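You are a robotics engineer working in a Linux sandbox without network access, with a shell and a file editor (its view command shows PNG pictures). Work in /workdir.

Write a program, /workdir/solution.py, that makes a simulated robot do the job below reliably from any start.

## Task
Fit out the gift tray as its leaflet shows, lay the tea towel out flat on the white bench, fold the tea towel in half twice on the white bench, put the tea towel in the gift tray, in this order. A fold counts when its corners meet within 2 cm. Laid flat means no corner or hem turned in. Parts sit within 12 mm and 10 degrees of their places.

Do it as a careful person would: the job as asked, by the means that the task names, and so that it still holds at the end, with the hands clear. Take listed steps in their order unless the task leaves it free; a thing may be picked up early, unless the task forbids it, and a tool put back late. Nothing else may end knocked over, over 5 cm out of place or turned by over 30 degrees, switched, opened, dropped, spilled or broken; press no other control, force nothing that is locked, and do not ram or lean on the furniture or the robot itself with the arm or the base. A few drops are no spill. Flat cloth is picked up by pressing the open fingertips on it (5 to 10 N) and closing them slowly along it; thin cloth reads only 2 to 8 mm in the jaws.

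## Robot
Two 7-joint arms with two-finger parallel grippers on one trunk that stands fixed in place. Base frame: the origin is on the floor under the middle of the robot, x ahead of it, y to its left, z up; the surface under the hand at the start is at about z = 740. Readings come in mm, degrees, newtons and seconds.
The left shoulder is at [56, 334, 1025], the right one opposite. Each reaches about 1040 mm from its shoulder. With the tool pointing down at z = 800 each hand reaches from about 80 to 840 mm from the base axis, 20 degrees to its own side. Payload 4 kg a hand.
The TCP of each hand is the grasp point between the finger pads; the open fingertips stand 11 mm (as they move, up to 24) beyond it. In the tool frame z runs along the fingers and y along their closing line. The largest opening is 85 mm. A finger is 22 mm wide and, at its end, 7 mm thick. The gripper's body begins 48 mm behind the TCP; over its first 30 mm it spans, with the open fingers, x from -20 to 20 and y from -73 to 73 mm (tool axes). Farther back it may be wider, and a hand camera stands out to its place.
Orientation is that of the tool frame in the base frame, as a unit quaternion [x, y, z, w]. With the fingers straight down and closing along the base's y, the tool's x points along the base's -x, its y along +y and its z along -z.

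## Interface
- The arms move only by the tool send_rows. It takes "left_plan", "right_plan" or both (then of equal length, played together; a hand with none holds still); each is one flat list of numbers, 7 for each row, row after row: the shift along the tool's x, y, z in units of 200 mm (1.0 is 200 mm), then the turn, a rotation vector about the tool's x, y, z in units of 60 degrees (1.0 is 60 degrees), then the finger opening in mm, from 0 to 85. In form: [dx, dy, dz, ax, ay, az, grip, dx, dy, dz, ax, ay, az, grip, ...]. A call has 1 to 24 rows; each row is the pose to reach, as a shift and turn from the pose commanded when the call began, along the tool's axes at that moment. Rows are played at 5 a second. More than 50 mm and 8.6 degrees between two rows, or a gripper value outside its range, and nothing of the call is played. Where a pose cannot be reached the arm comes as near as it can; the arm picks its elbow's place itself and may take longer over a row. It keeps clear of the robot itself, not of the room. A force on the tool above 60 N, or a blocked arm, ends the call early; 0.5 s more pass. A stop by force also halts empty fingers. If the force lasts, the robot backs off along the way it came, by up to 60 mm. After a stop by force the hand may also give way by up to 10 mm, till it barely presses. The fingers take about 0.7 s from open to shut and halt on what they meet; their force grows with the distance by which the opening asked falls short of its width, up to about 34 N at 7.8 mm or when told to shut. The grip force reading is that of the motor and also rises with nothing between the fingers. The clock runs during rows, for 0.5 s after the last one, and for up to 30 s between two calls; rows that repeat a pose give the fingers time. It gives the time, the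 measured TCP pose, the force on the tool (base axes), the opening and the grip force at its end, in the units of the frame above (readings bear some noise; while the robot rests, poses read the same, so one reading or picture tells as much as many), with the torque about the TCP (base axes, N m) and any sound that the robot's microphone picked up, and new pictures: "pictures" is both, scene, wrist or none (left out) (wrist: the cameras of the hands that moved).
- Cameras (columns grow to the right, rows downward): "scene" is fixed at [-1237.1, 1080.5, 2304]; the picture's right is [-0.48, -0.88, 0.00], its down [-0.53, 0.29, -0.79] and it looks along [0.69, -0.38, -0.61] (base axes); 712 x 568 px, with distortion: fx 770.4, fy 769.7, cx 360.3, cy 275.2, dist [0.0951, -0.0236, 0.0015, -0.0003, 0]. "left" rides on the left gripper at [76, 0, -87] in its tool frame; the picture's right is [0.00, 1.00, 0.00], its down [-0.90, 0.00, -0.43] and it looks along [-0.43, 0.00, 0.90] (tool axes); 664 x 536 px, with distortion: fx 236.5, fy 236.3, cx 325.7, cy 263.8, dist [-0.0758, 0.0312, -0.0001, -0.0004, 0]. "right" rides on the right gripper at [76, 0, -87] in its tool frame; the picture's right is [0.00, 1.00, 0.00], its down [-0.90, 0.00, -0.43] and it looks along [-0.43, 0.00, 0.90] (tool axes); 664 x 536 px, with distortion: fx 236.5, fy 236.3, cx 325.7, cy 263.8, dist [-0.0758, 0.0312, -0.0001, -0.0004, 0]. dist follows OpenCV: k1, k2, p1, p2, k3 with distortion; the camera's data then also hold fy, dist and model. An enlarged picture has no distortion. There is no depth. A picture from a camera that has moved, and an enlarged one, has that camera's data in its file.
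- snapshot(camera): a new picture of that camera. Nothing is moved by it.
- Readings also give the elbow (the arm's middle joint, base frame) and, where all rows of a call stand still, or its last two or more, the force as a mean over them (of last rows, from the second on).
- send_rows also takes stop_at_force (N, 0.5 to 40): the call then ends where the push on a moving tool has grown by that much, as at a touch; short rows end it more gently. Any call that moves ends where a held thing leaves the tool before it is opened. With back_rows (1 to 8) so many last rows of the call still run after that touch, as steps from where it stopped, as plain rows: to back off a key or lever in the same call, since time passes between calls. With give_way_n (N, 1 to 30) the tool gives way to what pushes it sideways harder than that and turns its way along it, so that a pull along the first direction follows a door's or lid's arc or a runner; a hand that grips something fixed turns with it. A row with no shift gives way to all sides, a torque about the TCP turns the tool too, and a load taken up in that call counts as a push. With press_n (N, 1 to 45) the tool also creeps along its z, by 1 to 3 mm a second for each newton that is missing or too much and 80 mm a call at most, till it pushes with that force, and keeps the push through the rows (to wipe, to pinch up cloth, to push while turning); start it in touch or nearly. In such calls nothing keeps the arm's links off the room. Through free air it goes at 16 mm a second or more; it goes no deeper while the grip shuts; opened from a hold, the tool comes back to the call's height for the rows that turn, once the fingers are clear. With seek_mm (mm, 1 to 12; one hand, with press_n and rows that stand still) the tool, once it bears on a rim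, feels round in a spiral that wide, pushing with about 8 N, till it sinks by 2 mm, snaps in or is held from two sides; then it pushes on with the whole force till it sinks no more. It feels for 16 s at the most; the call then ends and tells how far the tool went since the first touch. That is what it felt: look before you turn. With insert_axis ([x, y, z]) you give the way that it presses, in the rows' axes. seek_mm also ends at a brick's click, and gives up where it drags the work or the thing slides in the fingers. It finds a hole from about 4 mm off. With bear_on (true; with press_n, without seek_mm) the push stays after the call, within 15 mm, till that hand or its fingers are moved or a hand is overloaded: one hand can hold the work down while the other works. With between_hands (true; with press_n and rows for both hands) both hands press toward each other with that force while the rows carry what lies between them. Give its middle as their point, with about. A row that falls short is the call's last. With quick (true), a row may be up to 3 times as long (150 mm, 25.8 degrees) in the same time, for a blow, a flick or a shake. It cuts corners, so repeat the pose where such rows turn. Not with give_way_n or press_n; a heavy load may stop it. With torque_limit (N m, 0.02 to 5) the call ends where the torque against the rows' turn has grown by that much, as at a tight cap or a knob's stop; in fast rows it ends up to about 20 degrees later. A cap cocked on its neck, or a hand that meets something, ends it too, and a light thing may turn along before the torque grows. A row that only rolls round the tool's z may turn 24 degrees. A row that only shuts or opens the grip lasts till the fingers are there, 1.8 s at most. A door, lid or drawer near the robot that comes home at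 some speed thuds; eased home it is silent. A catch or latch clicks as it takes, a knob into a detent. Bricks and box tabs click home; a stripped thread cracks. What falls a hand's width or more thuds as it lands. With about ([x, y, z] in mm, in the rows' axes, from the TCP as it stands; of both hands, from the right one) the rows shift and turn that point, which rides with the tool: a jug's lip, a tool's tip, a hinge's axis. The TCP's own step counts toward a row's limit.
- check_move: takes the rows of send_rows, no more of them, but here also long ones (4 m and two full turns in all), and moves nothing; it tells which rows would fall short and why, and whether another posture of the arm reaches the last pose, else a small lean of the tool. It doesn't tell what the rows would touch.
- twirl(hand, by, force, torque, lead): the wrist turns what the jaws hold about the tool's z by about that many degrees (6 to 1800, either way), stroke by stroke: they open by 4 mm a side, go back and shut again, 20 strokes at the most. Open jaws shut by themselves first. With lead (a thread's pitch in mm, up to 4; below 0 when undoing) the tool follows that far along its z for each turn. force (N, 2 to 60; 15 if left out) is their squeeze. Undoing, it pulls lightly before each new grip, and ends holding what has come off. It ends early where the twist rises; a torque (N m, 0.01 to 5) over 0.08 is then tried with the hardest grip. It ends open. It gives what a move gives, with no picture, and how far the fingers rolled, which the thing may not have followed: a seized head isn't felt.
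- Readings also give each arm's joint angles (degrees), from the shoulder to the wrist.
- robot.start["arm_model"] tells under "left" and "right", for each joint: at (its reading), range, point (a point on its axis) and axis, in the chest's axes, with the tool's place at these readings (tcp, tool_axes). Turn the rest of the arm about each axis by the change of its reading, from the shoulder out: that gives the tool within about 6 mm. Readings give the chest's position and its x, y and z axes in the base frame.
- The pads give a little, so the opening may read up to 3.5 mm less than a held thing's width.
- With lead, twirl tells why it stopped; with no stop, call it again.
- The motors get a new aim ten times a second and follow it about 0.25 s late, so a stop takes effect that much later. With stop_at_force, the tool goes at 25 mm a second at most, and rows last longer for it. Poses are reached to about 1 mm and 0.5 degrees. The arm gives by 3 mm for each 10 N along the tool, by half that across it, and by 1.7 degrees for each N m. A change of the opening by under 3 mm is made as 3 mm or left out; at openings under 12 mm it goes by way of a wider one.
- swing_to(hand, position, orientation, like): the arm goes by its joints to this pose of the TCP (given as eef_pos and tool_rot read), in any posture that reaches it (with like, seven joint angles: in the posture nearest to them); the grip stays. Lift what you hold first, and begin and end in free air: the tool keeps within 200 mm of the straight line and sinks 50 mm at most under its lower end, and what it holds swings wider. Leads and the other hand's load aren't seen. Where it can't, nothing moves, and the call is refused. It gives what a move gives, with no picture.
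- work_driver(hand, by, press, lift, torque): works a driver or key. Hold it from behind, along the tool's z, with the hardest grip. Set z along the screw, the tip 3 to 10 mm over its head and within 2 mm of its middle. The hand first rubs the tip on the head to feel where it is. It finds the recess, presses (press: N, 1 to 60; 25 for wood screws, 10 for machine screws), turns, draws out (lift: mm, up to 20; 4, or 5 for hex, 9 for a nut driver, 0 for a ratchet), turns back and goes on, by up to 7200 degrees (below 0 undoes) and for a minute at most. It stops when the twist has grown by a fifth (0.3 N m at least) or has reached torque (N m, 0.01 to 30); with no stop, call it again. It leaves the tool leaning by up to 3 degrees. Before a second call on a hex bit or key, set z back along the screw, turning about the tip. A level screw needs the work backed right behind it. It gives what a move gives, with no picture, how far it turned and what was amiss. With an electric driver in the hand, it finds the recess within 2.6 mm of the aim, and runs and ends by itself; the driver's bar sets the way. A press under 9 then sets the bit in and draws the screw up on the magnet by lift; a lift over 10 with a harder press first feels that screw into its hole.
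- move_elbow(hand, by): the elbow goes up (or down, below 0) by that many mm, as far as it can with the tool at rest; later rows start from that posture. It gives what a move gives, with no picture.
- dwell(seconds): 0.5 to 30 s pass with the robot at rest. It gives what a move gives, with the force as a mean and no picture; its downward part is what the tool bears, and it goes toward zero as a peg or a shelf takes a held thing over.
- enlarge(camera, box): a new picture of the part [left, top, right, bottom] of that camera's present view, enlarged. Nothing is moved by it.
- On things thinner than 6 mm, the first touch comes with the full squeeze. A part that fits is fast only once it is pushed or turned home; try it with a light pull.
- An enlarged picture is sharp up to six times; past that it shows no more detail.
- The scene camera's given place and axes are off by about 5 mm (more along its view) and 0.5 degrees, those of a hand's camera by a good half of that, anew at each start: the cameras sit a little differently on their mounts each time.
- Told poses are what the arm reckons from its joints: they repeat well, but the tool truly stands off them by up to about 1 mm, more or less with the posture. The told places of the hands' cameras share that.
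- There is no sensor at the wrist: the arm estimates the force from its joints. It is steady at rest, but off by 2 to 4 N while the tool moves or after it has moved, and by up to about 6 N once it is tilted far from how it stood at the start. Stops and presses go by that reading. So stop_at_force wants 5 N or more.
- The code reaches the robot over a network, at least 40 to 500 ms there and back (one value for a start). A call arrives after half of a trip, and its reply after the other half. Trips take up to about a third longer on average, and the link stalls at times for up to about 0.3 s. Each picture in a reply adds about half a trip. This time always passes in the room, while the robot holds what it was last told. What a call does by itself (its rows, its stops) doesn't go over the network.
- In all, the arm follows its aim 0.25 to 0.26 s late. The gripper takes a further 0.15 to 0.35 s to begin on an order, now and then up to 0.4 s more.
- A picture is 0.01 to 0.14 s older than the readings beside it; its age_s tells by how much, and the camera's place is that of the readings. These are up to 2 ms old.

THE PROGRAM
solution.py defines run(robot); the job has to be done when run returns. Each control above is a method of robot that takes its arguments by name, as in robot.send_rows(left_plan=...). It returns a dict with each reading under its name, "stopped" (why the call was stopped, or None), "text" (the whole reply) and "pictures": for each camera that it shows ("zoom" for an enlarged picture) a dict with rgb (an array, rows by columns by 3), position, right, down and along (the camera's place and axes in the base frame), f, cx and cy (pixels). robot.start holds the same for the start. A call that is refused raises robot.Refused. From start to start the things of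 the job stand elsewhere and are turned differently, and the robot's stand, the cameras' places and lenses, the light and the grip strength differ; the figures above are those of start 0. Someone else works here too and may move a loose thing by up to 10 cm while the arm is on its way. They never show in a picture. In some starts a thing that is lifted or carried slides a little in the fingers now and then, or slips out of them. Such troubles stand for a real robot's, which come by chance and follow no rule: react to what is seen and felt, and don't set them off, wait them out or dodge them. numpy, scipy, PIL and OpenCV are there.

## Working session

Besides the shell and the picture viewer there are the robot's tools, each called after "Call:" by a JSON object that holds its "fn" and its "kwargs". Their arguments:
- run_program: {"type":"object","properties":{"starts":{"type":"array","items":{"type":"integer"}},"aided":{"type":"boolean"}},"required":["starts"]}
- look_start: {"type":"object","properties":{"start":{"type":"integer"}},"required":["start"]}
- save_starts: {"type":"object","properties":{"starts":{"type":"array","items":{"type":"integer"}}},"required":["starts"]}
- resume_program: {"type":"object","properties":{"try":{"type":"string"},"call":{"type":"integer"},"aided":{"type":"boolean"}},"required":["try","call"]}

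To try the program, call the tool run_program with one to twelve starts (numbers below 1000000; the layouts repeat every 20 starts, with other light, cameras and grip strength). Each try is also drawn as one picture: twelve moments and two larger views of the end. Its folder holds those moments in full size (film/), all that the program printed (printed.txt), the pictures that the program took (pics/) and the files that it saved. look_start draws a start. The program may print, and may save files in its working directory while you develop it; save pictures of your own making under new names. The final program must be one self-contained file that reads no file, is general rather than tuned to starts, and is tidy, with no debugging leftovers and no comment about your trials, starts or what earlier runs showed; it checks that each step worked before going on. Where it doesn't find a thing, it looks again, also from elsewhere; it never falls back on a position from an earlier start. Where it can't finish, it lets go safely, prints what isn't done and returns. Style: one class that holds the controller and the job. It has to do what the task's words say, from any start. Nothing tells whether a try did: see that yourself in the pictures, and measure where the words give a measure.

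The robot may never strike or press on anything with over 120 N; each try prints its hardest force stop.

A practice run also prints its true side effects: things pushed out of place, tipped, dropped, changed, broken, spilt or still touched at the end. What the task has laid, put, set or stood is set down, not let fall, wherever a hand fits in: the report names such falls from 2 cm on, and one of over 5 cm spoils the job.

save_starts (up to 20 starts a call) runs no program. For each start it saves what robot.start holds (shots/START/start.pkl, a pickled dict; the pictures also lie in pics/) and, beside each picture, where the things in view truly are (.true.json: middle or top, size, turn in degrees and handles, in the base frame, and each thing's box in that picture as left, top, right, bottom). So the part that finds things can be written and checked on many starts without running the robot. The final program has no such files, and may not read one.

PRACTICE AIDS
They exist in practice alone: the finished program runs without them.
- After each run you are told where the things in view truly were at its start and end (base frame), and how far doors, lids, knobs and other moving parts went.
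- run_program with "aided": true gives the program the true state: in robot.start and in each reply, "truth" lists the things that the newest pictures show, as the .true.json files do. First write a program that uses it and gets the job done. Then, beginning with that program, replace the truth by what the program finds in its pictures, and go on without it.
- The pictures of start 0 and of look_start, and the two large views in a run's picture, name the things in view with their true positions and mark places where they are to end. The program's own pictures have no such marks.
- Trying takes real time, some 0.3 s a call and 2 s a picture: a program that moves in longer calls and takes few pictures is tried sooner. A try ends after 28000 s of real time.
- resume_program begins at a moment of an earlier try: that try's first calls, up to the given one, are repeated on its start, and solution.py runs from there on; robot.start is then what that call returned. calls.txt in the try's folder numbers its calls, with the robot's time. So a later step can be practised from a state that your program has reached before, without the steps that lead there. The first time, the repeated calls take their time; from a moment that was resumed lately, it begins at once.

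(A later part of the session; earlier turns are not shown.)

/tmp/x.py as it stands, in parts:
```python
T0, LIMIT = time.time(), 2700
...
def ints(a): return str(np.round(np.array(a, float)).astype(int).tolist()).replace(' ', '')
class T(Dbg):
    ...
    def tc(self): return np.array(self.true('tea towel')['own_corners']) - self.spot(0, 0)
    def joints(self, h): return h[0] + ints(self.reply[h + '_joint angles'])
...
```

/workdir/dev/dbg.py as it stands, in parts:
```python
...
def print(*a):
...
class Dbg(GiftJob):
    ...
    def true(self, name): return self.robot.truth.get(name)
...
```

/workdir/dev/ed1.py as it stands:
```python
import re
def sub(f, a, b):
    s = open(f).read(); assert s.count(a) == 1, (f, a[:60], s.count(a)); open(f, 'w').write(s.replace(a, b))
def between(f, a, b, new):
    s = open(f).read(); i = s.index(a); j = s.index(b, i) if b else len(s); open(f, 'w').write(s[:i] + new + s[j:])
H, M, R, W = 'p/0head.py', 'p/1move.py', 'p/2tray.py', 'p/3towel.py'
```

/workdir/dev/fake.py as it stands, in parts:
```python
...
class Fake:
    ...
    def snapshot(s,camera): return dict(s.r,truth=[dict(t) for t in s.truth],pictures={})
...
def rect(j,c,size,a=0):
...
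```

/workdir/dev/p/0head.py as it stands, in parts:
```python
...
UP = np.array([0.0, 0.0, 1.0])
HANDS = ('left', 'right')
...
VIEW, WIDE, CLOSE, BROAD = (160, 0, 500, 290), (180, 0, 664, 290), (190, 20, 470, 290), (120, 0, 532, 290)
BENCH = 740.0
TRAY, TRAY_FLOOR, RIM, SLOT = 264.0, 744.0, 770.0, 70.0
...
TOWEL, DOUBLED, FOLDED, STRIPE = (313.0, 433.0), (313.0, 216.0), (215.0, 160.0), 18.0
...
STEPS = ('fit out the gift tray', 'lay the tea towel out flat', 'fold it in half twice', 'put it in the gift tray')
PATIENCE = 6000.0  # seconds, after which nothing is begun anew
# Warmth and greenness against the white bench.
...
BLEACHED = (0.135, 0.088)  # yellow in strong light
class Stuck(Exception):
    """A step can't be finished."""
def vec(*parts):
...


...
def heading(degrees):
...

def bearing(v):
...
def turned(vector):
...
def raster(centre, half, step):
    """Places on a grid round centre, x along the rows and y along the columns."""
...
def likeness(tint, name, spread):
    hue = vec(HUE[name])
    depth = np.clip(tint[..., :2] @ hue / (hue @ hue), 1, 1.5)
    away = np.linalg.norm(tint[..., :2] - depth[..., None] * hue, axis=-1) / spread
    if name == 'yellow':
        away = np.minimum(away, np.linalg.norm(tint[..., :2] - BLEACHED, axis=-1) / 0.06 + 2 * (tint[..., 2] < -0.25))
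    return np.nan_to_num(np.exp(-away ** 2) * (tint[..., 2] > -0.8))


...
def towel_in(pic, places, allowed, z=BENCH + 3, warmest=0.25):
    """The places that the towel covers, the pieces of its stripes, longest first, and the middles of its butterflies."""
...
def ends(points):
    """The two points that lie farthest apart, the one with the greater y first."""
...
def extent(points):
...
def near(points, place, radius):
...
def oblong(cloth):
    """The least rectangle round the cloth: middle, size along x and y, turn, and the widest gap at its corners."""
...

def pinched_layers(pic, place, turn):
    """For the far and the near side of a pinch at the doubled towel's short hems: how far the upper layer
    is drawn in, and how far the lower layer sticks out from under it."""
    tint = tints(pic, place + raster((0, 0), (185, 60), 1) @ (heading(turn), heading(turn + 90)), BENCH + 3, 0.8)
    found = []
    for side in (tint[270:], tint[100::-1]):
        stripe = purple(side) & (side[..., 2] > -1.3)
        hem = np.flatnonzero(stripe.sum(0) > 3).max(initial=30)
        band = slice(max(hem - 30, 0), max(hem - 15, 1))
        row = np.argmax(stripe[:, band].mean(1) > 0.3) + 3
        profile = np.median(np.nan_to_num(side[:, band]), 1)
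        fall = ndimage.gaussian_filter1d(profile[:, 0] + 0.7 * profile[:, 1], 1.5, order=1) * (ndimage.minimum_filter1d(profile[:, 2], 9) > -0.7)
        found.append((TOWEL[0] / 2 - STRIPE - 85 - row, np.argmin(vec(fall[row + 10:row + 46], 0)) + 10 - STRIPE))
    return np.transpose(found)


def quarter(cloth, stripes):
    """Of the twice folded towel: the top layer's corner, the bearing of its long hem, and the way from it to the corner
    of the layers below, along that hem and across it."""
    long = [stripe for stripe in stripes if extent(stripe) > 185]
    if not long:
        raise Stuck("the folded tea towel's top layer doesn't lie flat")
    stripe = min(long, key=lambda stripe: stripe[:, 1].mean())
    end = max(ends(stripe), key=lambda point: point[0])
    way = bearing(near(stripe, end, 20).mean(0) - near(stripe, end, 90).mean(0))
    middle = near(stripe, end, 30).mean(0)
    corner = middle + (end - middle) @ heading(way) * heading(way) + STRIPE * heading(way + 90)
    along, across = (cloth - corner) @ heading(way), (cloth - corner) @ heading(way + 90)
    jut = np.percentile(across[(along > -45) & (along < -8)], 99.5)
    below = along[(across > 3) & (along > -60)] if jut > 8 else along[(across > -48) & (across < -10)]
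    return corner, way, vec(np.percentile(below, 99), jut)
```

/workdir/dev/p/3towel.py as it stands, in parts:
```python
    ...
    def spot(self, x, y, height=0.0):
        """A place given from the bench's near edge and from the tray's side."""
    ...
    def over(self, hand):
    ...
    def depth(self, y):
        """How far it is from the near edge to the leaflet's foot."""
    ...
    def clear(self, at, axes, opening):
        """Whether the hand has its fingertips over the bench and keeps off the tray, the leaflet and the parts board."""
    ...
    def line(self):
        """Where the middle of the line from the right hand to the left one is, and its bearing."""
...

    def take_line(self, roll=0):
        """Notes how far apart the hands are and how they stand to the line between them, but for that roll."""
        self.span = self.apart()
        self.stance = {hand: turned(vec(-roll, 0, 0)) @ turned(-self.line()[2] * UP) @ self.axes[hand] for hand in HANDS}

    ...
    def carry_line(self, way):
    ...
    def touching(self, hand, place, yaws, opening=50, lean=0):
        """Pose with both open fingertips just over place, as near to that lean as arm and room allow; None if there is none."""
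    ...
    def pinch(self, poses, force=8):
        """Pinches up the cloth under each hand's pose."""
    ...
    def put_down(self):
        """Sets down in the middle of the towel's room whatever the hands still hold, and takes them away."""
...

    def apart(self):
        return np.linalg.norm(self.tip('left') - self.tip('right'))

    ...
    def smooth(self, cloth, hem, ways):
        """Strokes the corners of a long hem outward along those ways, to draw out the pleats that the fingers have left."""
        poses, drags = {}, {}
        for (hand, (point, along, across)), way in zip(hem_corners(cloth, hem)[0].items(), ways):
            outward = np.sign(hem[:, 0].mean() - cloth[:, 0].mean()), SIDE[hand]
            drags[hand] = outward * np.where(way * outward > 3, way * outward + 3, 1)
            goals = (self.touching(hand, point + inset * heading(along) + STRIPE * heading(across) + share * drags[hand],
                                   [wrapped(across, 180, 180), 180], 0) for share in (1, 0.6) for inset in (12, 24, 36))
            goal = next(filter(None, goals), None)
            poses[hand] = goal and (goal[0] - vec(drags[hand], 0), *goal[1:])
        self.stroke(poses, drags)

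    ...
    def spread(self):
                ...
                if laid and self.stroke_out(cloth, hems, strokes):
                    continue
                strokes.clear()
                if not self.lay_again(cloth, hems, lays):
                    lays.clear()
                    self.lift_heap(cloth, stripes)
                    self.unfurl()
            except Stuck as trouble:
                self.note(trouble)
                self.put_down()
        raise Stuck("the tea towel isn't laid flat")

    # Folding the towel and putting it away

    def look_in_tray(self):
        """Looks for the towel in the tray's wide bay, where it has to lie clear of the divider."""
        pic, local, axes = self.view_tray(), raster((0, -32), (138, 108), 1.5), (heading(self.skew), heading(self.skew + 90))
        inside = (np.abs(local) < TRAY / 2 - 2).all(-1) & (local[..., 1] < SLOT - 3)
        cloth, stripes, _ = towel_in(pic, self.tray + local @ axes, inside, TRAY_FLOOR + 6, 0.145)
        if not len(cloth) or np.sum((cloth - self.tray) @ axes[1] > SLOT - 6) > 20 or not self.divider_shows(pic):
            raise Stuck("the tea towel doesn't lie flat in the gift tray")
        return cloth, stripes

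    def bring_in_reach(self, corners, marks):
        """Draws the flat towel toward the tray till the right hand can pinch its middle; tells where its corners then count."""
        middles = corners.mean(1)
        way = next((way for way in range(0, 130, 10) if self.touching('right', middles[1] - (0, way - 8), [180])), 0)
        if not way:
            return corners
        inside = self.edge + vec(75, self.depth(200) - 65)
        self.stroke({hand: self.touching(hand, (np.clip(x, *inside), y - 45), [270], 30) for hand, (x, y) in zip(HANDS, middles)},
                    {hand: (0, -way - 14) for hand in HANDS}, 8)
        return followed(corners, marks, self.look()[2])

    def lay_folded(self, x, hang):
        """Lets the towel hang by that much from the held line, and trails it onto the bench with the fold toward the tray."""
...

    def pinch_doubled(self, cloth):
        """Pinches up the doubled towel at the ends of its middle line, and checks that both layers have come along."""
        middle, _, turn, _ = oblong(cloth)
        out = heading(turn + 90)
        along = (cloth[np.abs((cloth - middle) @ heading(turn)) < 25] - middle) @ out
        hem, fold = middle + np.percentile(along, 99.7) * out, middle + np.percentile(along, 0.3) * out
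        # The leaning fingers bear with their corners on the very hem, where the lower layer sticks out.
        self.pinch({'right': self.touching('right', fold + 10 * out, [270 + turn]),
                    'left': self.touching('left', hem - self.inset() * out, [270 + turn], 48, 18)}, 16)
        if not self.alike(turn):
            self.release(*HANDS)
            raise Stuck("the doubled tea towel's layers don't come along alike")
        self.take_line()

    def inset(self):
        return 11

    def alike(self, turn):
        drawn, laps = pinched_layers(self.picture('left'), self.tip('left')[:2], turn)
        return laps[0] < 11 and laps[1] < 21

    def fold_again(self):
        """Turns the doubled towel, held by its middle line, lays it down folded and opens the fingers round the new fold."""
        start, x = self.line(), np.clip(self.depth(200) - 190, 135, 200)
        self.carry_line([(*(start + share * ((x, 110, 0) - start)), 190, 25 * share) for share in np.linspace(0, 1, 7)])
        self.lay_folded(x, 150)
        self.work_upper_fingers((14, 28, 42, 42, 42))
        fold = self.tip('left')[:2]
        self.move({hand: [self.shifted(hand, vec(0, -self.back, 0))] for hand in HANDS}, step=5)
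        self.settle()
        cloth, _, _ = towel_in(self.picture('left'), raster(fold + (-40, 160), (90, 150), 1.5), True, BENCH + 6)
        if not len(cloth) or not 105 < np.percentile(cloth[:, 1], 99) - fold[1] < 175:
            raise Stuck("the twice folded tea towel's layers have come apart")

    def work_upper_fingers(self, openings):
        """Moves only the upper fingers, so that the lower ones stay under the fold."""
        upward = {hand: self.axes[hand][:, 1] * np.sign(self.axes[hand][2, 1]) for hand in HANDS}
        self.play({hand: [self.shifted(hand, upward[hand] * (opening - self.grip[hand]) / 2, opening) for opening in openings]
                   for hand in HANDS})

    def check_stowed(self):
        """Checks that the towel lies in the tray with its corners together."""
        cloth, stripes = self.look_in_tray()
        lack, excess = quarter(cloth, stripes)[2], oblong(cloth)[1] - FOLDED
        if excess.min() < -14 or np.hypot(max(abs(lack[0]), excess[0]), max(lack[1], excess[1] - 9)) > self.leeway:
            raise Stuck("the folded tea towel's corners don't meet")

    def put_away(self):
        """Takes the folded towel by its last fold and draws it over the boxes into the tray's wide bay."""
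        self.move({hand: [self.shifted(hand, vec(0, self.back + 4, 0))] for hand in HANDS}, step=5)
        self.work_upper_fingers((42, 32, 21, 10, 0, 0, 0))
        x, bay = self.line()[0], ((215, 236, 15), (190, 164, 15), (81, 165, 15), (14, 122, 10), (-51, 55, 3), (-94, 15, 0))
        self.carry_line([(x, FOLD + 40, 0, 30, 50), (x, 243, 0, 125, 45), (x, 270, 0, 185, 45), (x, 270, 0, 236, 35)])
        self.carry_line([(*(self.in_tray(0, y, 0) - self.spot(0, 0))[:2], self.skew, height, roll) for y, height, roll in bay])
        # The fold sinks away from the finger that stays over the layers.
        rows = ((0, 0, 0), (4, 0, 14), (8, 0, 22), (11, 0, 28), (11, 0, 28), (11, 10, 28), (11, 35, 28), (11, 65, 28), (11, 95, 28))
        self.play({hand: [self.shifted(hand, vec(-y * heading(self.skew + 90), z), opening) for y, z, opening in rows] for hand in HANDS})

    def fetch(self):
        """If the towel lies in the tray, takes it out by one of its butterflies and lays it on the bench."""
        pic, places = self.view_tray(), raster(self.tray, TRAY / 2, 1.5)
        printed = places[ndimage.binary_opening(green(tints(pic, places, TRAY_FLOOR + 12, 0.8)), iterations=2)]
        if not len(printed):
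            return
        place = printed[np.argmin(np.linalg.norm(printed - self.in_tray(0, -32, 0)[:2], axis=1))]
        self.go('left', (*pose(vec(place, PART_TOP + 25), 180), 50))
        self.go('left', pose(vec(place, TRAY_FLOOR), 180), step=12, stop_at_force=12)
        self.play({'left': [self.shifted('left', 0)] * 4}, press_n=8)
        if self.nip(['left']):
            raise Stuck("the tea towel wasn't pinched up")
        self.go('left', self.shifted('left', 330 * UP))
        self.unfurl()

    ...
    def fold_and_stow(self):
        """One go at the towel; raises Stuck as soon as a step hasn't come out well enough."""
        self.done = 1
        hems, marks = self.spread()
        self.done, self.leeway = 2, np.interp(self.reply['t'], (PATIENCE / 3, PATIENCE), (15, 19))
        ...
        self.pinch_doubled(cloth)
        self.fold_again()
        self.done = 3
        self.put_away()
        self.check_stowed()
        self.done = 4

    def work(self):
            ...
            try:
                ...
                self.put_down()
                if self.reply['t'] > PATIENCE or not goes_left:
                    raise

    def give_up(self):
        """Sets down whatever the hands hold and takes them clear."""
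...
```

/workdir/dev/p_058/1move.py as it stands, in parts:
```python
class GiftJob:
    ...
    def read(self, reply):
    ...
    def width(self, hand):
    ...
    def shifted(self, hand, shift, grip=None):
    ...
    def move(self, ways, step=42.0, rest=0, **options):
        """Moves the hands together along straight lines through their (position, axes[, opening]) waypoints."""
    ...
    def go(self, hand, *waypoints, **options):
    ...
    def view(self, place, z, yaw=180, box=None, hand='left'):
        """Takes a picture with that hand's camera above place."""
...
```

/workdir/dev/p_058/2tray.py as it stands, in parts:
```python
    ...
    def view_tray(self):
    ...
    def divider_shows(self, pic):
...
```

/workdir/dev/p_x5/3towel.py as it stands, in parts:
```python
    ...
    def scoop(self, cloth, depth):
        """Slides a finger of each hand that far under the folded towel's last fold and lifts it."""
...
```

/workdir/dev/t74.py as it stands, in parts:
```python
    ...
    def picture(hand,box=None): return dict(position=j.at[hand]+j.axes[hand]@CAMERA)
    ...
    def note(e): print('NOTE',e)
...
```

```bash
cd /workdir/dev; cp -r p p_060; cat > e1.py <<'E'
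from ed1 import *
sub(H, '''    if name == 'yellow':
        away = np.minimum(away, np.linalg.norm(tint[..., :2] - BLEACHED, axis=-1) / 0.06 + 2 * (tint[..., 2] < -0.25))
    return np.nan_to_num(np.exp(-away ** 2) * (tint[..., 2] > -0.8))''', '''    weight = tint[..., 2] > -0.8
    if name == 'yellow':
        away = np.minimum(away, np.linalg.norm(tint[..., :2] - BLEACHED, axis=-1) / 0.06 + 2 * (tint[..., 2] < -0.25))
        weight = weight * np.clip((tint[..., 1] - 0.028) / 0.022, 0, 1)  # the tray is warm too, but less green
    return np.nan_to_num(np.exp(-away ** 2) * weight)''')
between(H, 'def pinched_layers', 'def quarter', '')
between(H, 'def quarter', None, '''def overhang(cloth, stripe):
    """How far the lower layers stick out from under the top layer's corner, along its long hem and across it."""
    end = max(ends(stripe), key=lambda point: point[0])
    way = bearing(near(stripe, end, 20).mean(0) - near(stripe, end, 90).mean(0))
    middle = near(stripe, end, 30).mean(0)
    corner = middle + (end - middle) @ heading(way) * heading(way) + STRIPE * heading(way + 90)
    along, across = (cloth - corner) @ heading(way), (cloth - corner) @ heading(way + 90)
    jut = np.percentile(across[(along > -45) & (along < -8)], 99.5)
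    below = along[(across > 3) & (along > -60)] if jut > 8 else along[(across > -48) & (across < -10)]
    return vec(np.percentile(below, 99) if len(below) else np.inf, jut)


def corner_spread(cloth, stripes):
    """How far apart the corners of the twice folded towel show; infinite if it isn't folded so."""
    long = [stripe for stripe in stripes if extent(stripe) > 185]
    if not long:
        return np.inf
    jut, excess = overhang(cloth, min(long, key=lambda stripe: stripe[:, 1].mean())), oblong(cloth)[1] - FOLDED
    return np.hypot(max(abs(jut[0]), excess[0]), max(jut[1], excess[1] - 9)) if excess.min() > -14 else np.inf
''')
sub(H, "PATIENCE = 6000.0", "PATIENCE = 3000.0")
sub(W, '''    def take_line(self, roll=0):
        """Notes how far apart the hands are and how they stand to the line between them, but for that roll."""''', '''    def take_line(self):
        """Notes how far apart the hands are and how they stand to the line between them."""''')
sub(W, "turned(vec(-roll, 0, 0)) @ turned(-self.line()[2] * UP)", "turned(-self.line()[2] * UP)")
sub(W, '''            goal = next(filter(None, goals), None)
            poses[hand] = goal and (goal[0] - vec(drags[hand], 0), *goal[1:])
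''', '''            paths = ([(at - share * vec(drags[hand], 0), axes, 0) for share in (1, 0.7, 0.35)] for at, axes, _ in filter(None, goals))
            poses[hand] = next((path[0] for path in paths if all(self.clear(*step) for step in path)), None)
''')
sub(W, '''                self.note(trouble)
                self.put_down()
        raise''', '''                self.recover(trouble)
        raise''')
sub(W, '''                self.note(trouble)
                self.put_down()
                if self.reply['t'] > PATIENCE or not goes_left:
                    raise
''', '''                if self.reply['t'] > PATIENCE or not goes_left:
                    raise
                self.recover(trouble)
''')
sub(W, '''    def apart(self):''', '''    def recover(self, trouble):
        print(f"Trying again, as {trouble}.")
        self.put_down()

    def apart(self):''')
between(W, '    def pinch_doubled', '    def work_upper_fingers', '''    def pinch_doubled(self, cloth):
        """Pinches up the doubled towel at the ends of its middle line."""
        middle, _, turn, _ = oblong(cloth)
        out = heading(turn + 90)
        along = (cloth[np.abs((cloth - middle) @ heading(turn)) < 25] - middle) @ out
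        hem, fold = middle + np.percentile(along, 99.7) * out, middle + np.percentile(along, 0.3) * out
        # The leaning fingers bear with their corners on the very hem, where the lower layer sticks out.
        self.pinch({'right': self.touching('right', fold + 10 * out, [270 + turn]),
                    'left': self.touching('left', hem - 9 * out, [270 + turn], 48, 18)}, 16)
        self.take_line()

    def fold_again(self):
        """Turns the doubled towel, held by its middle line, lays it down folded and takes the fingers off the new fold."""
        start, x = self.line(), np.clip(self.depth(200) - 190, 135, 200)
        self.carry_line([(*(start + share * ((x, 110, 0) - start)), 190, 25 * share) for share in np.linspace(0, 1, 7)])
        self.lay_folded(x, 150)
        self.work_upper_fingers((14, 28, 42, 42, 42))
        self.move({hand: [self.shifted(hand, vec(0, -18, 0))] for hand in HANDS}, step=5)

    def check_folded(self):
        """Looks down on the twice folded towel with the left hand, which then returns to the fold."""
        there, above = self.shifted('left', 0), self.shifted('left', vec(0, -8, 100))
        middle = self.spot(*self.line()[:2])[:2] + (0, 95)
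        self.go('left', above)
        pic = self.view(middle + (30, 0), 1075, 180, VIEW)
        if corner_spread(*towel_in(pic, raster(middle, 135, 1.5), True, BENCH + 6)[:2]) > self.leeway:
            raise Stuck("the twice folded tea towel's corners don't meet")
        self.go('left', above)
        self.go('left', there, step=20, rest=1)

''')
between(W, '    def check_stowed', '        x, bay = ', '''    def scoop(self):
        """Slides the lower fingers under the last fold and shuts the upper ones on it, once more and deeper if they hold too little."""
        hands = HANDS
        for sink, advance in ((4, 26), (0, 7)):
            self.work_upper_fingers(hands, (21, 42, 42) if self.grip[hands[0]] == 0 else (42,))
            self.move({hand: [self.shifted(hand, vec(0, y, -sink)) for y in (0, advance)] for hand in hands}, step=5)
            self.work_upper_fingers(hands, (42, 32, 21, 10, 0, 0, 0))
            hands = [hand for hand in HANDS if self.width(hand) < 3]
            if not hands:
                return

    def put_away(self):
        """Draws the folded towel, held by its last fold, over the boxes into the tray's wide bay."""
''')
sub(W, "self.work_upper_fingers((14, 28, 42, 42, 42))", "self.work_upper_fingers(HANDS, (14, 28, 42, 42, 42))")
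sub(W, '''    def work_upper_fingers(self, openings):''', '''    def work_upper_fingers(self, hands, openings):''')
sub(W, '''for opening in openings]
                   for hand in HANDS})''', '''for opening in openings]
                   for hand in hands})''')
between(W, '    def look_in_tray', '    def bring_in_reach', '')
sub(W, '''    def fetch(self):''', '''    def check_stowed(self):
        """Checks that the towel lies in the tray's wide bay, clear of the divider and with its corners together."""
        pic, local, axes = self.view_tray(), raster((0, -32), (138, 108), 1.5), (heading(self.skew), heading(self.skew + 90))
        inside = (np.abs(local) < TRAY / 2 - 2).all(-1) & (local[..., 1] < SLOT - 3)
        cloth, stripes, _ = towel_in(pic, self.tray + local @ axes, inside, TRAY_FLOOR + 6, 0.145)
        if np.sum((cloth - self.tray) @ axes[1] > SLOT - 6) > 20 or not self.divider_shows(pic):
            raise Stuck("the tea towel doesn't lie flat in the gift tray")
        if corner_spread(cloth, stripes) > self.leeway:
            raise Stuck("the tea towel's corners have come apart in the gift tray")

    def fetch(self):''')
sub(W, '''        self.fold_again()
        self.done = 3
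        self.put_away()''', '''        self.fold_again()
        self.check_folded()
        self.done = 3
        self.scoop()
        self.put_away()''')
E
python3 e1.py; cat fbase.py | head -150; cat mk.sh; cat t74.py
```

```text
T0, LIMIT = time.time(), 2700
def pairs(c): return [int(np.linalg.norm(c[i] - c[j])) for i, j in ((0, 1), (3, 2), (0, 3), (1, 2), (0, 2), (1, 3))]
def ints(a): return str(np.round(np.array(a, float)).astype(int).tolist()).replace(' ', '')
class T(Dbg):
    fails = 0
    def note(self, e):
        print('#%d t%d !! %s' % (self.robot.calls, self.robot.t, e)); self.fails += 1
        if self.fails > 14: raise SystemExit
    def tc(self): return np.array(self.true('tea towel')['own_corners']) - self.spot(0, 0)
    def joints(self, h): return h[0] + ints(self.reply[h + '_joint angles'])
    def look(self, hand='left', leaflet=False):
        cloth, stripes, marks = super().look(hand, leaflet); m, s, a, g = oblong(cloth); t = self.true('tea towel'); c = self.tc()
        print('#%d t%d look%s' % (self.robot.calls, self.robot.t, hand[0]), ints(s), 'a%.0f' % a, ['%d/%d' % (extent(p), flaw(cloth, p)) for p in sorted(stripes[:2], key=lambda p: -p[:, 0].mean()) if extent(p) > 100],
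              'n' + ints(narrowing(stripes[:2])) if len(stripes) > 1 and extent(stripes[1]) > 280 else '', 'm%d' % len(marks), '|', t['lies_open'], ints(c), ints(pairs(c)))
        return cloth, stripes, marks
    def press(self, poses, force):
        super().press(poses, force); self.z = {h: self.over(h)[2] for h in poses}
    def play(self, paths, **o):
        r = super().play(paths, **o)
        if o.get("press_n", 0) > 6: self.w = {h: self.width(h) for h in HANDS}
        return r
    def nip(self, hands, force=8):
        r = super().nip(hands, force)
        print('#%d   pinch' % self.robot.calls, *['%s %s y%d l%d z%.0f w%.1f>%.1f' % (h[0], ints(self.over(h)[:2]), self.yaw.get(h, 0) % 360, np.degrees(np.arccos(min(1, -self.axes[h][2, 2]))), getattr(self, 'z', {}).get(h, 0), self.w[h], self.width(h)) for h in hands])
        return r
    def swing(self, hand, at, axes, like=None):
        r = super().swing(hand, at, axes, like)
        if not r or like is not None and np.abs(np.subtract(like, self.reply[hand + '_joint angles'])).max() > 35: print('      swing', r, self.joints(hand))
        return r
    def lowest_point(self, holder):
        p = super().lowest_point(holder)
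        c = self.tc() + self.spot(0, 0); low = c[np.argmin(c[:, 2])]
        print('#%d t%d  low' % (self.robot.calls, self.robot.t), holder[0], 'z%d' % self.tip(holder)[2], 'err', None if p is None else ints(p - low), ints(low - self.tip(holder)))
        return p
    def take_lowest(self, holder, height):
        r = super().take_lowest(holder, height)
        print('#%d   grab L%d' % (self.robot.calls, r), 'w%.1f' % self.width(OTHER[holder])); return r
    def stretch(self, b):
        a = self.apart(); r = super().stretch(b); print('      stretch %d -> %d' % (a, r)); return r
    def lay_by_hem(self, way):
        print('      LAY', way); super().lay_by_hem(way)
    def stroke(self, poses, drags, force=5):
        print('      STROKE', sys._getframe(1).f_code.co_name, *[h[0] + ints(p[0][:2] - self.spot(0, 0)[:2]) + '+' + ints(drags[h]) for h, p in poses.items() if p]); super().stroke(poses, drags, force)
    def make_room(self):
        print('      MAKE ROOM', self.foot * (100, 1)); super().make_room()
#!/bin/bash
cd /workdir/dev; cat p/[0-8]*.py dbg.py "$@" > ../solution.py; python3 -c "compile(open('../solution.py').read(),'s','exec')"
from fake import *
import itertools
G=load()
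def marks(j,c,n=5): return [j.spot(c[0]+dx,c[1]+dy)[:2] for dx in (-80,0,80) for dy in (160,80,0,-80,-160)[:n]]
import builtins
for n,((tx,ty,depth),keep) in enumerate(itertools.product(LAYOUTS+((380,-130,400),(480,-130,400),(480,-130,340),(480,-80,400),(430,20,318),(380,20,340)),HANDS[:1])):
    r=Fake(); j=G['X'](r); j.rng=np.random.default_rng(n)
    j.tray=vec(tx,ty); j.edge,j.side,j.board,j.foot=tx-199,ty+135,470,vec(0,depth)
    for h in HANDS: j.swing(h,*PARKED[h])
    r.truth=[dict(name='tea towel',centre=[0,0,0],own_corners=[[530,260,1040],[500,0,1200],[560,0,1100],[530,0,1350]],lies_open=.3,top_z=0,tilt=0,yaw=0)]; j.robot.take(dict(truth=r.truth))
    ap=(299,370) if keep=='right' else (299,205)
    tri=np.array([(70,35),(70,535),ap]); pts=raster((200,300),(200,290),2).reshape(-1,2); pts=pts[[cv2.pointPolygonTest(np.float32(tri),tuple(map(float,p)),False)>0 for p in pts[:]]]
    k=vec(70,35) if keep=='right' else vec(70,535); d=unit(k-ap); nn=heading(bearing(d)+90); nn*=-np.sign(nn[0])
    st=np.array([ap+d*s+nn*(18+w) for s in range(0,400,2) for w in (-3,0,3)])
    O=j.spot(0,0)[:2]; X=min(depth-160,184)
    def half(l,far=True):
        c,s=flat(j,(X,245)); s[far]=rect(j,(X+(138.5 if far else -138.5),245),(6,l)); return c,s
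    q=[(rect(j,(200,260),(150,150)),[]),(pts+O,[st+O]),flat(j,(160,240),l=390),half(400),half(415),half(400,False),flat(j,(X,245))]
    x1=min(172,depth-166); x2=np.clip(depth-190,135,200); stage=[0]
    def look(hand='left',leaflet=False):
        if hand=='left' and not j.holding('right'): j.park('right')
        j.go(hand,(*reaching(hand,j.spot(159,225-70*(hand=='right'),330-40*(hand=='right')),180),85)); 
        f=sys._getframe(1); who=f.f_code.co_name
        if who=='bring_in_reach': return None,None,marks(j,(X,245+j.drag))
        if who=='doubled':
            stage[0]+=1
            if stage[0]>1: return rect(j,(x2,215),(216,156)),[rect(j,(x2,275-15*(stage[0]%2==0)),(216,6))],[]
            return rect(j,(x1,220),(313,220)),[rect(j,(x1+k*138,210),(6,226)) for k in (-1,1)],marks(j,(x1,90),2)
        j.last=(*(q.pop(0) if len(q)>1 else q[0]),marks(j,(X,245))); return j.last
    j.look=look; j.z=dict(a=0,b=0); cnt=[0]
    def lit():
        j.park('right'); cnt[0]+=1; c=j.tray-j.spot(0,0)[:2]
        return rect(j,c+(0,-35),(216,156)),[rect(j,c+(0,25-15*(cnt[0]%2)),(216,6))]
    j.look_in_tray=lit
    j.look=look; j.measure_bench=lambda:0; j.view_tray=lambda:0; j.survey=lambda:0; j.fetch=lambda:0
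    def picture(hand,box=None): return dict(position=j.at[hand]+j.axes[hand]@CAMERA)
    j.picture=picture; j.width=lambda h:max(3.5,j.reply[h+'_grip_width']); j.w=dict(left=3,right=3); G['tints']=lambda *a:np.zeros((3,3,3))
    di=[20,5,5,5,5,5,5,5,5]; G['pinched_layers']=lambda *a:np.array([[18,18],[di.pop(0),0]]); j.worst=lambda o=0:20; G['towel_in']=lambda *a:(rect(j,(x2,200),(216,140)),[],[])
    def ht(pic,place,way,lm):
        h='left' if way>0 else 'right'; z=j.tip(h)[2]-(380 if h=='left' else 470); return vec(place,z) if z<1077 else None
    G['hanging_tip']=ht
    def note(e): print('NOTE',e)
    j.note=note
    j.lowest_point=lambda h:G['GiftJob'].lowest_point(j,h)
    st0=j.stroke
    def st1(p,d,force=5): j.drag=list(d.values())[0][1]; st0(p,d,force)
    j.stroke=st1
    gaps={}; ups={}; play=j.play
    def pl(paths,**o):
        if len(paths)==2:
            for (a,A,_),(b,B,_) in zip(paths['left'],paths['right']):
                s=np.linspace(100,310,8)[:,None]; g=np.linalg.norm((a-s*A[:,2])[:,None]-(b-s*B[:,2]),axis=-1).min(); w=r.where()
                if g<152: gaps[w]=int(min(gaps.get(w,999),g))
                U=SHOULDER['left']+np.linspace(0,1,20)[:,None]*posture('left',a,A)[1]; g=np.linalg.norm(U[:,None]-(b-np.linspace(60,310,14)[:,None]*B[:,2]),axis=-1).min()
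                if g<100: ups[w]=int(min(ups.get(w,999),g))
        return play(paths,**o)
    j.play=pl
    try: j.fold_and_stow()
    except G['Stuck'] as e: print('STUCK',e)
    j.shake_out(); j.give_up()
    print(tx,ty,depth,keep,int(r.r['t']),len(q),*[(k,v) for k,v in r.bad.items() if 'lowest' not in k[0] and 'look' not in k[0]],gaps,'UP',ups)
```

```bash
cd /workdir/dev; cat > e1.py <<'E'
from ed1 import *
between(W, '    def scoop', '        x, bay = ', '''    def scoop(self, hands, sink, advance):
        """Slides the lower fingers under the last fold and shuts the upper ones on it."""
        self.move({hand: [self.shifted(hand, vec(0, y, -sink)) for y in (0, advance)] for hand in hands}, step=5)
        self.work_upper_fingers(hands, (42, 32, 21, 10, 0, 0, 0))

    def put_away(self):
        """Takes the folded towel by its last fold and draws it over the boxes into the tray's wide bay."""
        self.scoop(HANDS, 4, 26)
        thin = [hand for hand in HANDS if self.width(hand) < 3]
        if thin:
            self.work_upper_fingers(thin, (21, 42, 42))
            self.scoop(thin, 0, 7)
''')
sub(W, "        self.scoop()\n", "")
E
python3 e1.py; cat > g10.py <<'E'
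LIMIT = 1650
SEEN = [None]
_spread = corner_spread
def corner_spread(cloth, stripes):
    s = _spread(cloth, stripes); long = [p for p in stripes if extent(p) > 185]
    SEEN[0] = 'seen %.0f' % s + (' excess ' + ints(oblong(cloth)[1] - FOLDED) if len(cloth) else '') + (' jut ' + ints(overhang(cloth, min(long, key=lambda p: p[:, 1].mean())).clip(-99, 99)) if long else '')
    return min(s, 14) if s < 26 else s
class X(T):
    def recover(self, e): self.note(e); self.put_down()
    def fit_out(self): pass
    def divider_shows(self, pic): return True
    def offs(self, order, n=2):
        c = self.tc(); return ' '.join(ints(c[a, :n] - c[b, :n]) for a, b in order)
    def worst(self, order=None):
        c = self.tc(); return max(np.linalg.norm(c[a] - c[b]) for a, b in order or self.one + self.two)
    def stack(self):
        c = self.tc(); return 'worst %d stack %s z %s top %d' % (self.worst(), ints(c[self.layers[1:], :2] - c[self.layers[0], :2]), ints(c[self.layers, 2]), self.true('tea towel')['top_z'] - 740)
    def spread(self):
        hems, marks = super().spread(); corners = np.array([ends(hem) for hem in hems]); c = self.tc()
        k = [[np.argmin(np.linalg.norm(c[:, :2] + self.spot(0, 0)[:2] - p, axis=1)) for p in row] for row in corners]
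        self.one = [(k[0][1], k[0][0]), (k[1][1], k[1][0])]; self.two = [(k[1][0], k[0][0]), (k[1][1], k[0][1])]
        self.layers = [k[0][0], k[0][1], k[1][1], k[1][0]]
        print('FLAT t%d foot' % self.robot.t, self.foot * (100, 1), self.true('tea towel')['lies_open'])
        return hems, marks
    def doubled(self):
        try: return super().doubled()
        finally: print('FOLD1 t%d' % self.robot.t, 'true', self.offs(self.one))
    def pinch_doubled(self, cloth):
        super().pinch_doubled(cloth); self.picture('left'); print('#%d TRIAL' % self.robot.calls, 'w %.1f r %.1f' % (self.width('left'), self.width('right')))
    def check_folded(self):
        at = self.at['left']
        try: super().check_folded()
        finally: print('FOLD2 #%d t%d' % (self.robot.calls, self.robot.t), self.stack(), SEEN[0], ints(self.at['left'] - at), self.joints('left'))
    def scoop(self, hands, sink, advance):
        super().scoop(hands, sink, advance); self.picture('left'); self.picture('right')
        print('      REGRIP', hands, 'w %.1f %.1f' % (self.width('left'), self.width('right')), 'z %.1f %.1f' % (self.over('left')[2], self.over('right')[2]), 'F', ints(self.reply['left_wrist_force']), ints(self.reply['right_wrist_force']), self.stack())
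    def carry_line(self, way):
        super().carry_line(way)
        if way[-1][3] == 236: self.robot.tag = 'lifted'; self.robot.snapshot(camera='left'); print('      LIFTED w %.1f %.1f' % (self.width('left'), self.width('right')), self.stack())
    def check_stowed(self):
        try: super().check_stowed()
        finally: print('STOWED #%d t%d' % (self.robot.calls, self.robot.t), self.stack(), SEEN[0])
    def fold_and_stow(self):
        super().fold_and_stow(); print('DONE t%d' % self.robot.t)
        if time.time() - T0 < LIMIT - 650: self.done = 3; raise Stuck('once more')
def run(robot):
    j = X(robot)
    try: j.work()
    except SystemExit: pass
    except Exception:
        import traceback; print(traceback.format_exc()[-1500:])
E
cat fbase.py g10.py > /tmp/x.py; ./mk.sh /tmp/x.py
python3 - <<'E'
s=open('t74.py').read()
s=s.replace("j.look_in_tray=lit","j.check_stowed=lit").replace("G['towel_in']=lambda *a:(rect(j,(x2,200),(216,140)),[],[])","G['towel_in']=lambda *a:(rect(j,(x2,200),(216,160)),[rect(j,(x2,262),(216,6))],[])")
s=s.replace("j.width=lambda h:max(3.5,","j.width=lambda h:max(3.5-(h=='right')*(n%2),")
open('t74.py','w').write(s)
E
python3 t74.py 2>&1 | grep -v "pinch\|STROKE\|LAY\|stretch\|low\|grab" | cut -c1-250 | tail -40; grep -n "LIMIT" dbg.py
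```

```text
STUCK once more
380 -130 340 left 370 1 (('unfurl:1287', 'l'), (24, -34, [399, 357, 1083])) (('shake_out:1281', 'l'), (23, 50, [485, -230, 962])) {} UP {}
STUCK once more
380 20 370 left 409 1 (('unfurl:1287', 'l'), (21, -46, [398, 432, 1083])) {} UP {'fold_once:1381': 85, 'fold_once:1383': 99, 'put_away:1448': 79, 'put_away:1449': 83}
STUCK once more
430 -130 330 left 375 1 (('unfurl:1287', 'l'), (17, -40, [432, 367, 1119])) (('shake_out:1281', 'l'), (23, 47, [533, -228, 962])) {} UP {}
STUCK once more
430 -30 340 left 404 1 (('unfurl:1287', 'l'), (16, -50, [437, 409, 1142])) (('shake_out:1281', 'l'), (29, 43, [536, -132, 962])) {} UP {}
STUCK once more
480 -80 400 left 378 1 (('shake_out:1281', 'l'), (21, 41, [582, -178, 962])) {} UP {}
STUCK once more
480 20 345 left 408 1 (('smooth:1274', 'r'), (18, -45, [597, 212, 842])) (('shake_out:1281', 'l'), (27, 37, [585, -82, 963])) {} UP {'put_away:1448': 67, 'put_away:1449': 72}
STUCK once more
380 -130 400 left 370 1 (('unfurl:1287', 'l'), (24, -34, [399, 357, 1083])) (('travel:646', 'l'), (15, 38, [486, 103, 905])) (('shake_out:1281', 'l'), (23, 50, [485, -230, 962])) {} UP {'fold_once:1381': 93}
STUCK once more
480 -130 400 left 380 1 (('shake_out:1281', 'l'), (18, 43, [581, -226, 962])) {} UP {}
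STUCK once more
480 -130 340 left 375 1 (('travel:646', 'l'), (16, 37, [533, 104, 906])) (('shake_out:1281', 'l'), (18, 43, [581, -226, 962])) {} UP {}
STUCK once more
480 -80 400 left 383 1 (('shake_out:1281', 'l'), (21, 41, [582, -178, 962])) {} UP {}
STUCK once more
430 20 318 left 403 1 (('unfurl:1287', 'l'), (15, -52, [437, 427, 1142])) {} UP {'put_away:1448': 79, 'put_away:1449': 84}
STUCK once more
380 20 340 left 409 1 (('unfurl:1287', 'l'), (21, -46, [398, 432, 1083])) {} UP {'bring_in_reach:1367': 83, 'fold_once:1381': 99, 'put_away:1448': 73, 'put_away:1449': 80}
28:            if time.time() - T0 > LIMIT: print("TIME UP"); raise SystemExit
78:T0, LIMIT = time.time(), 2400
```

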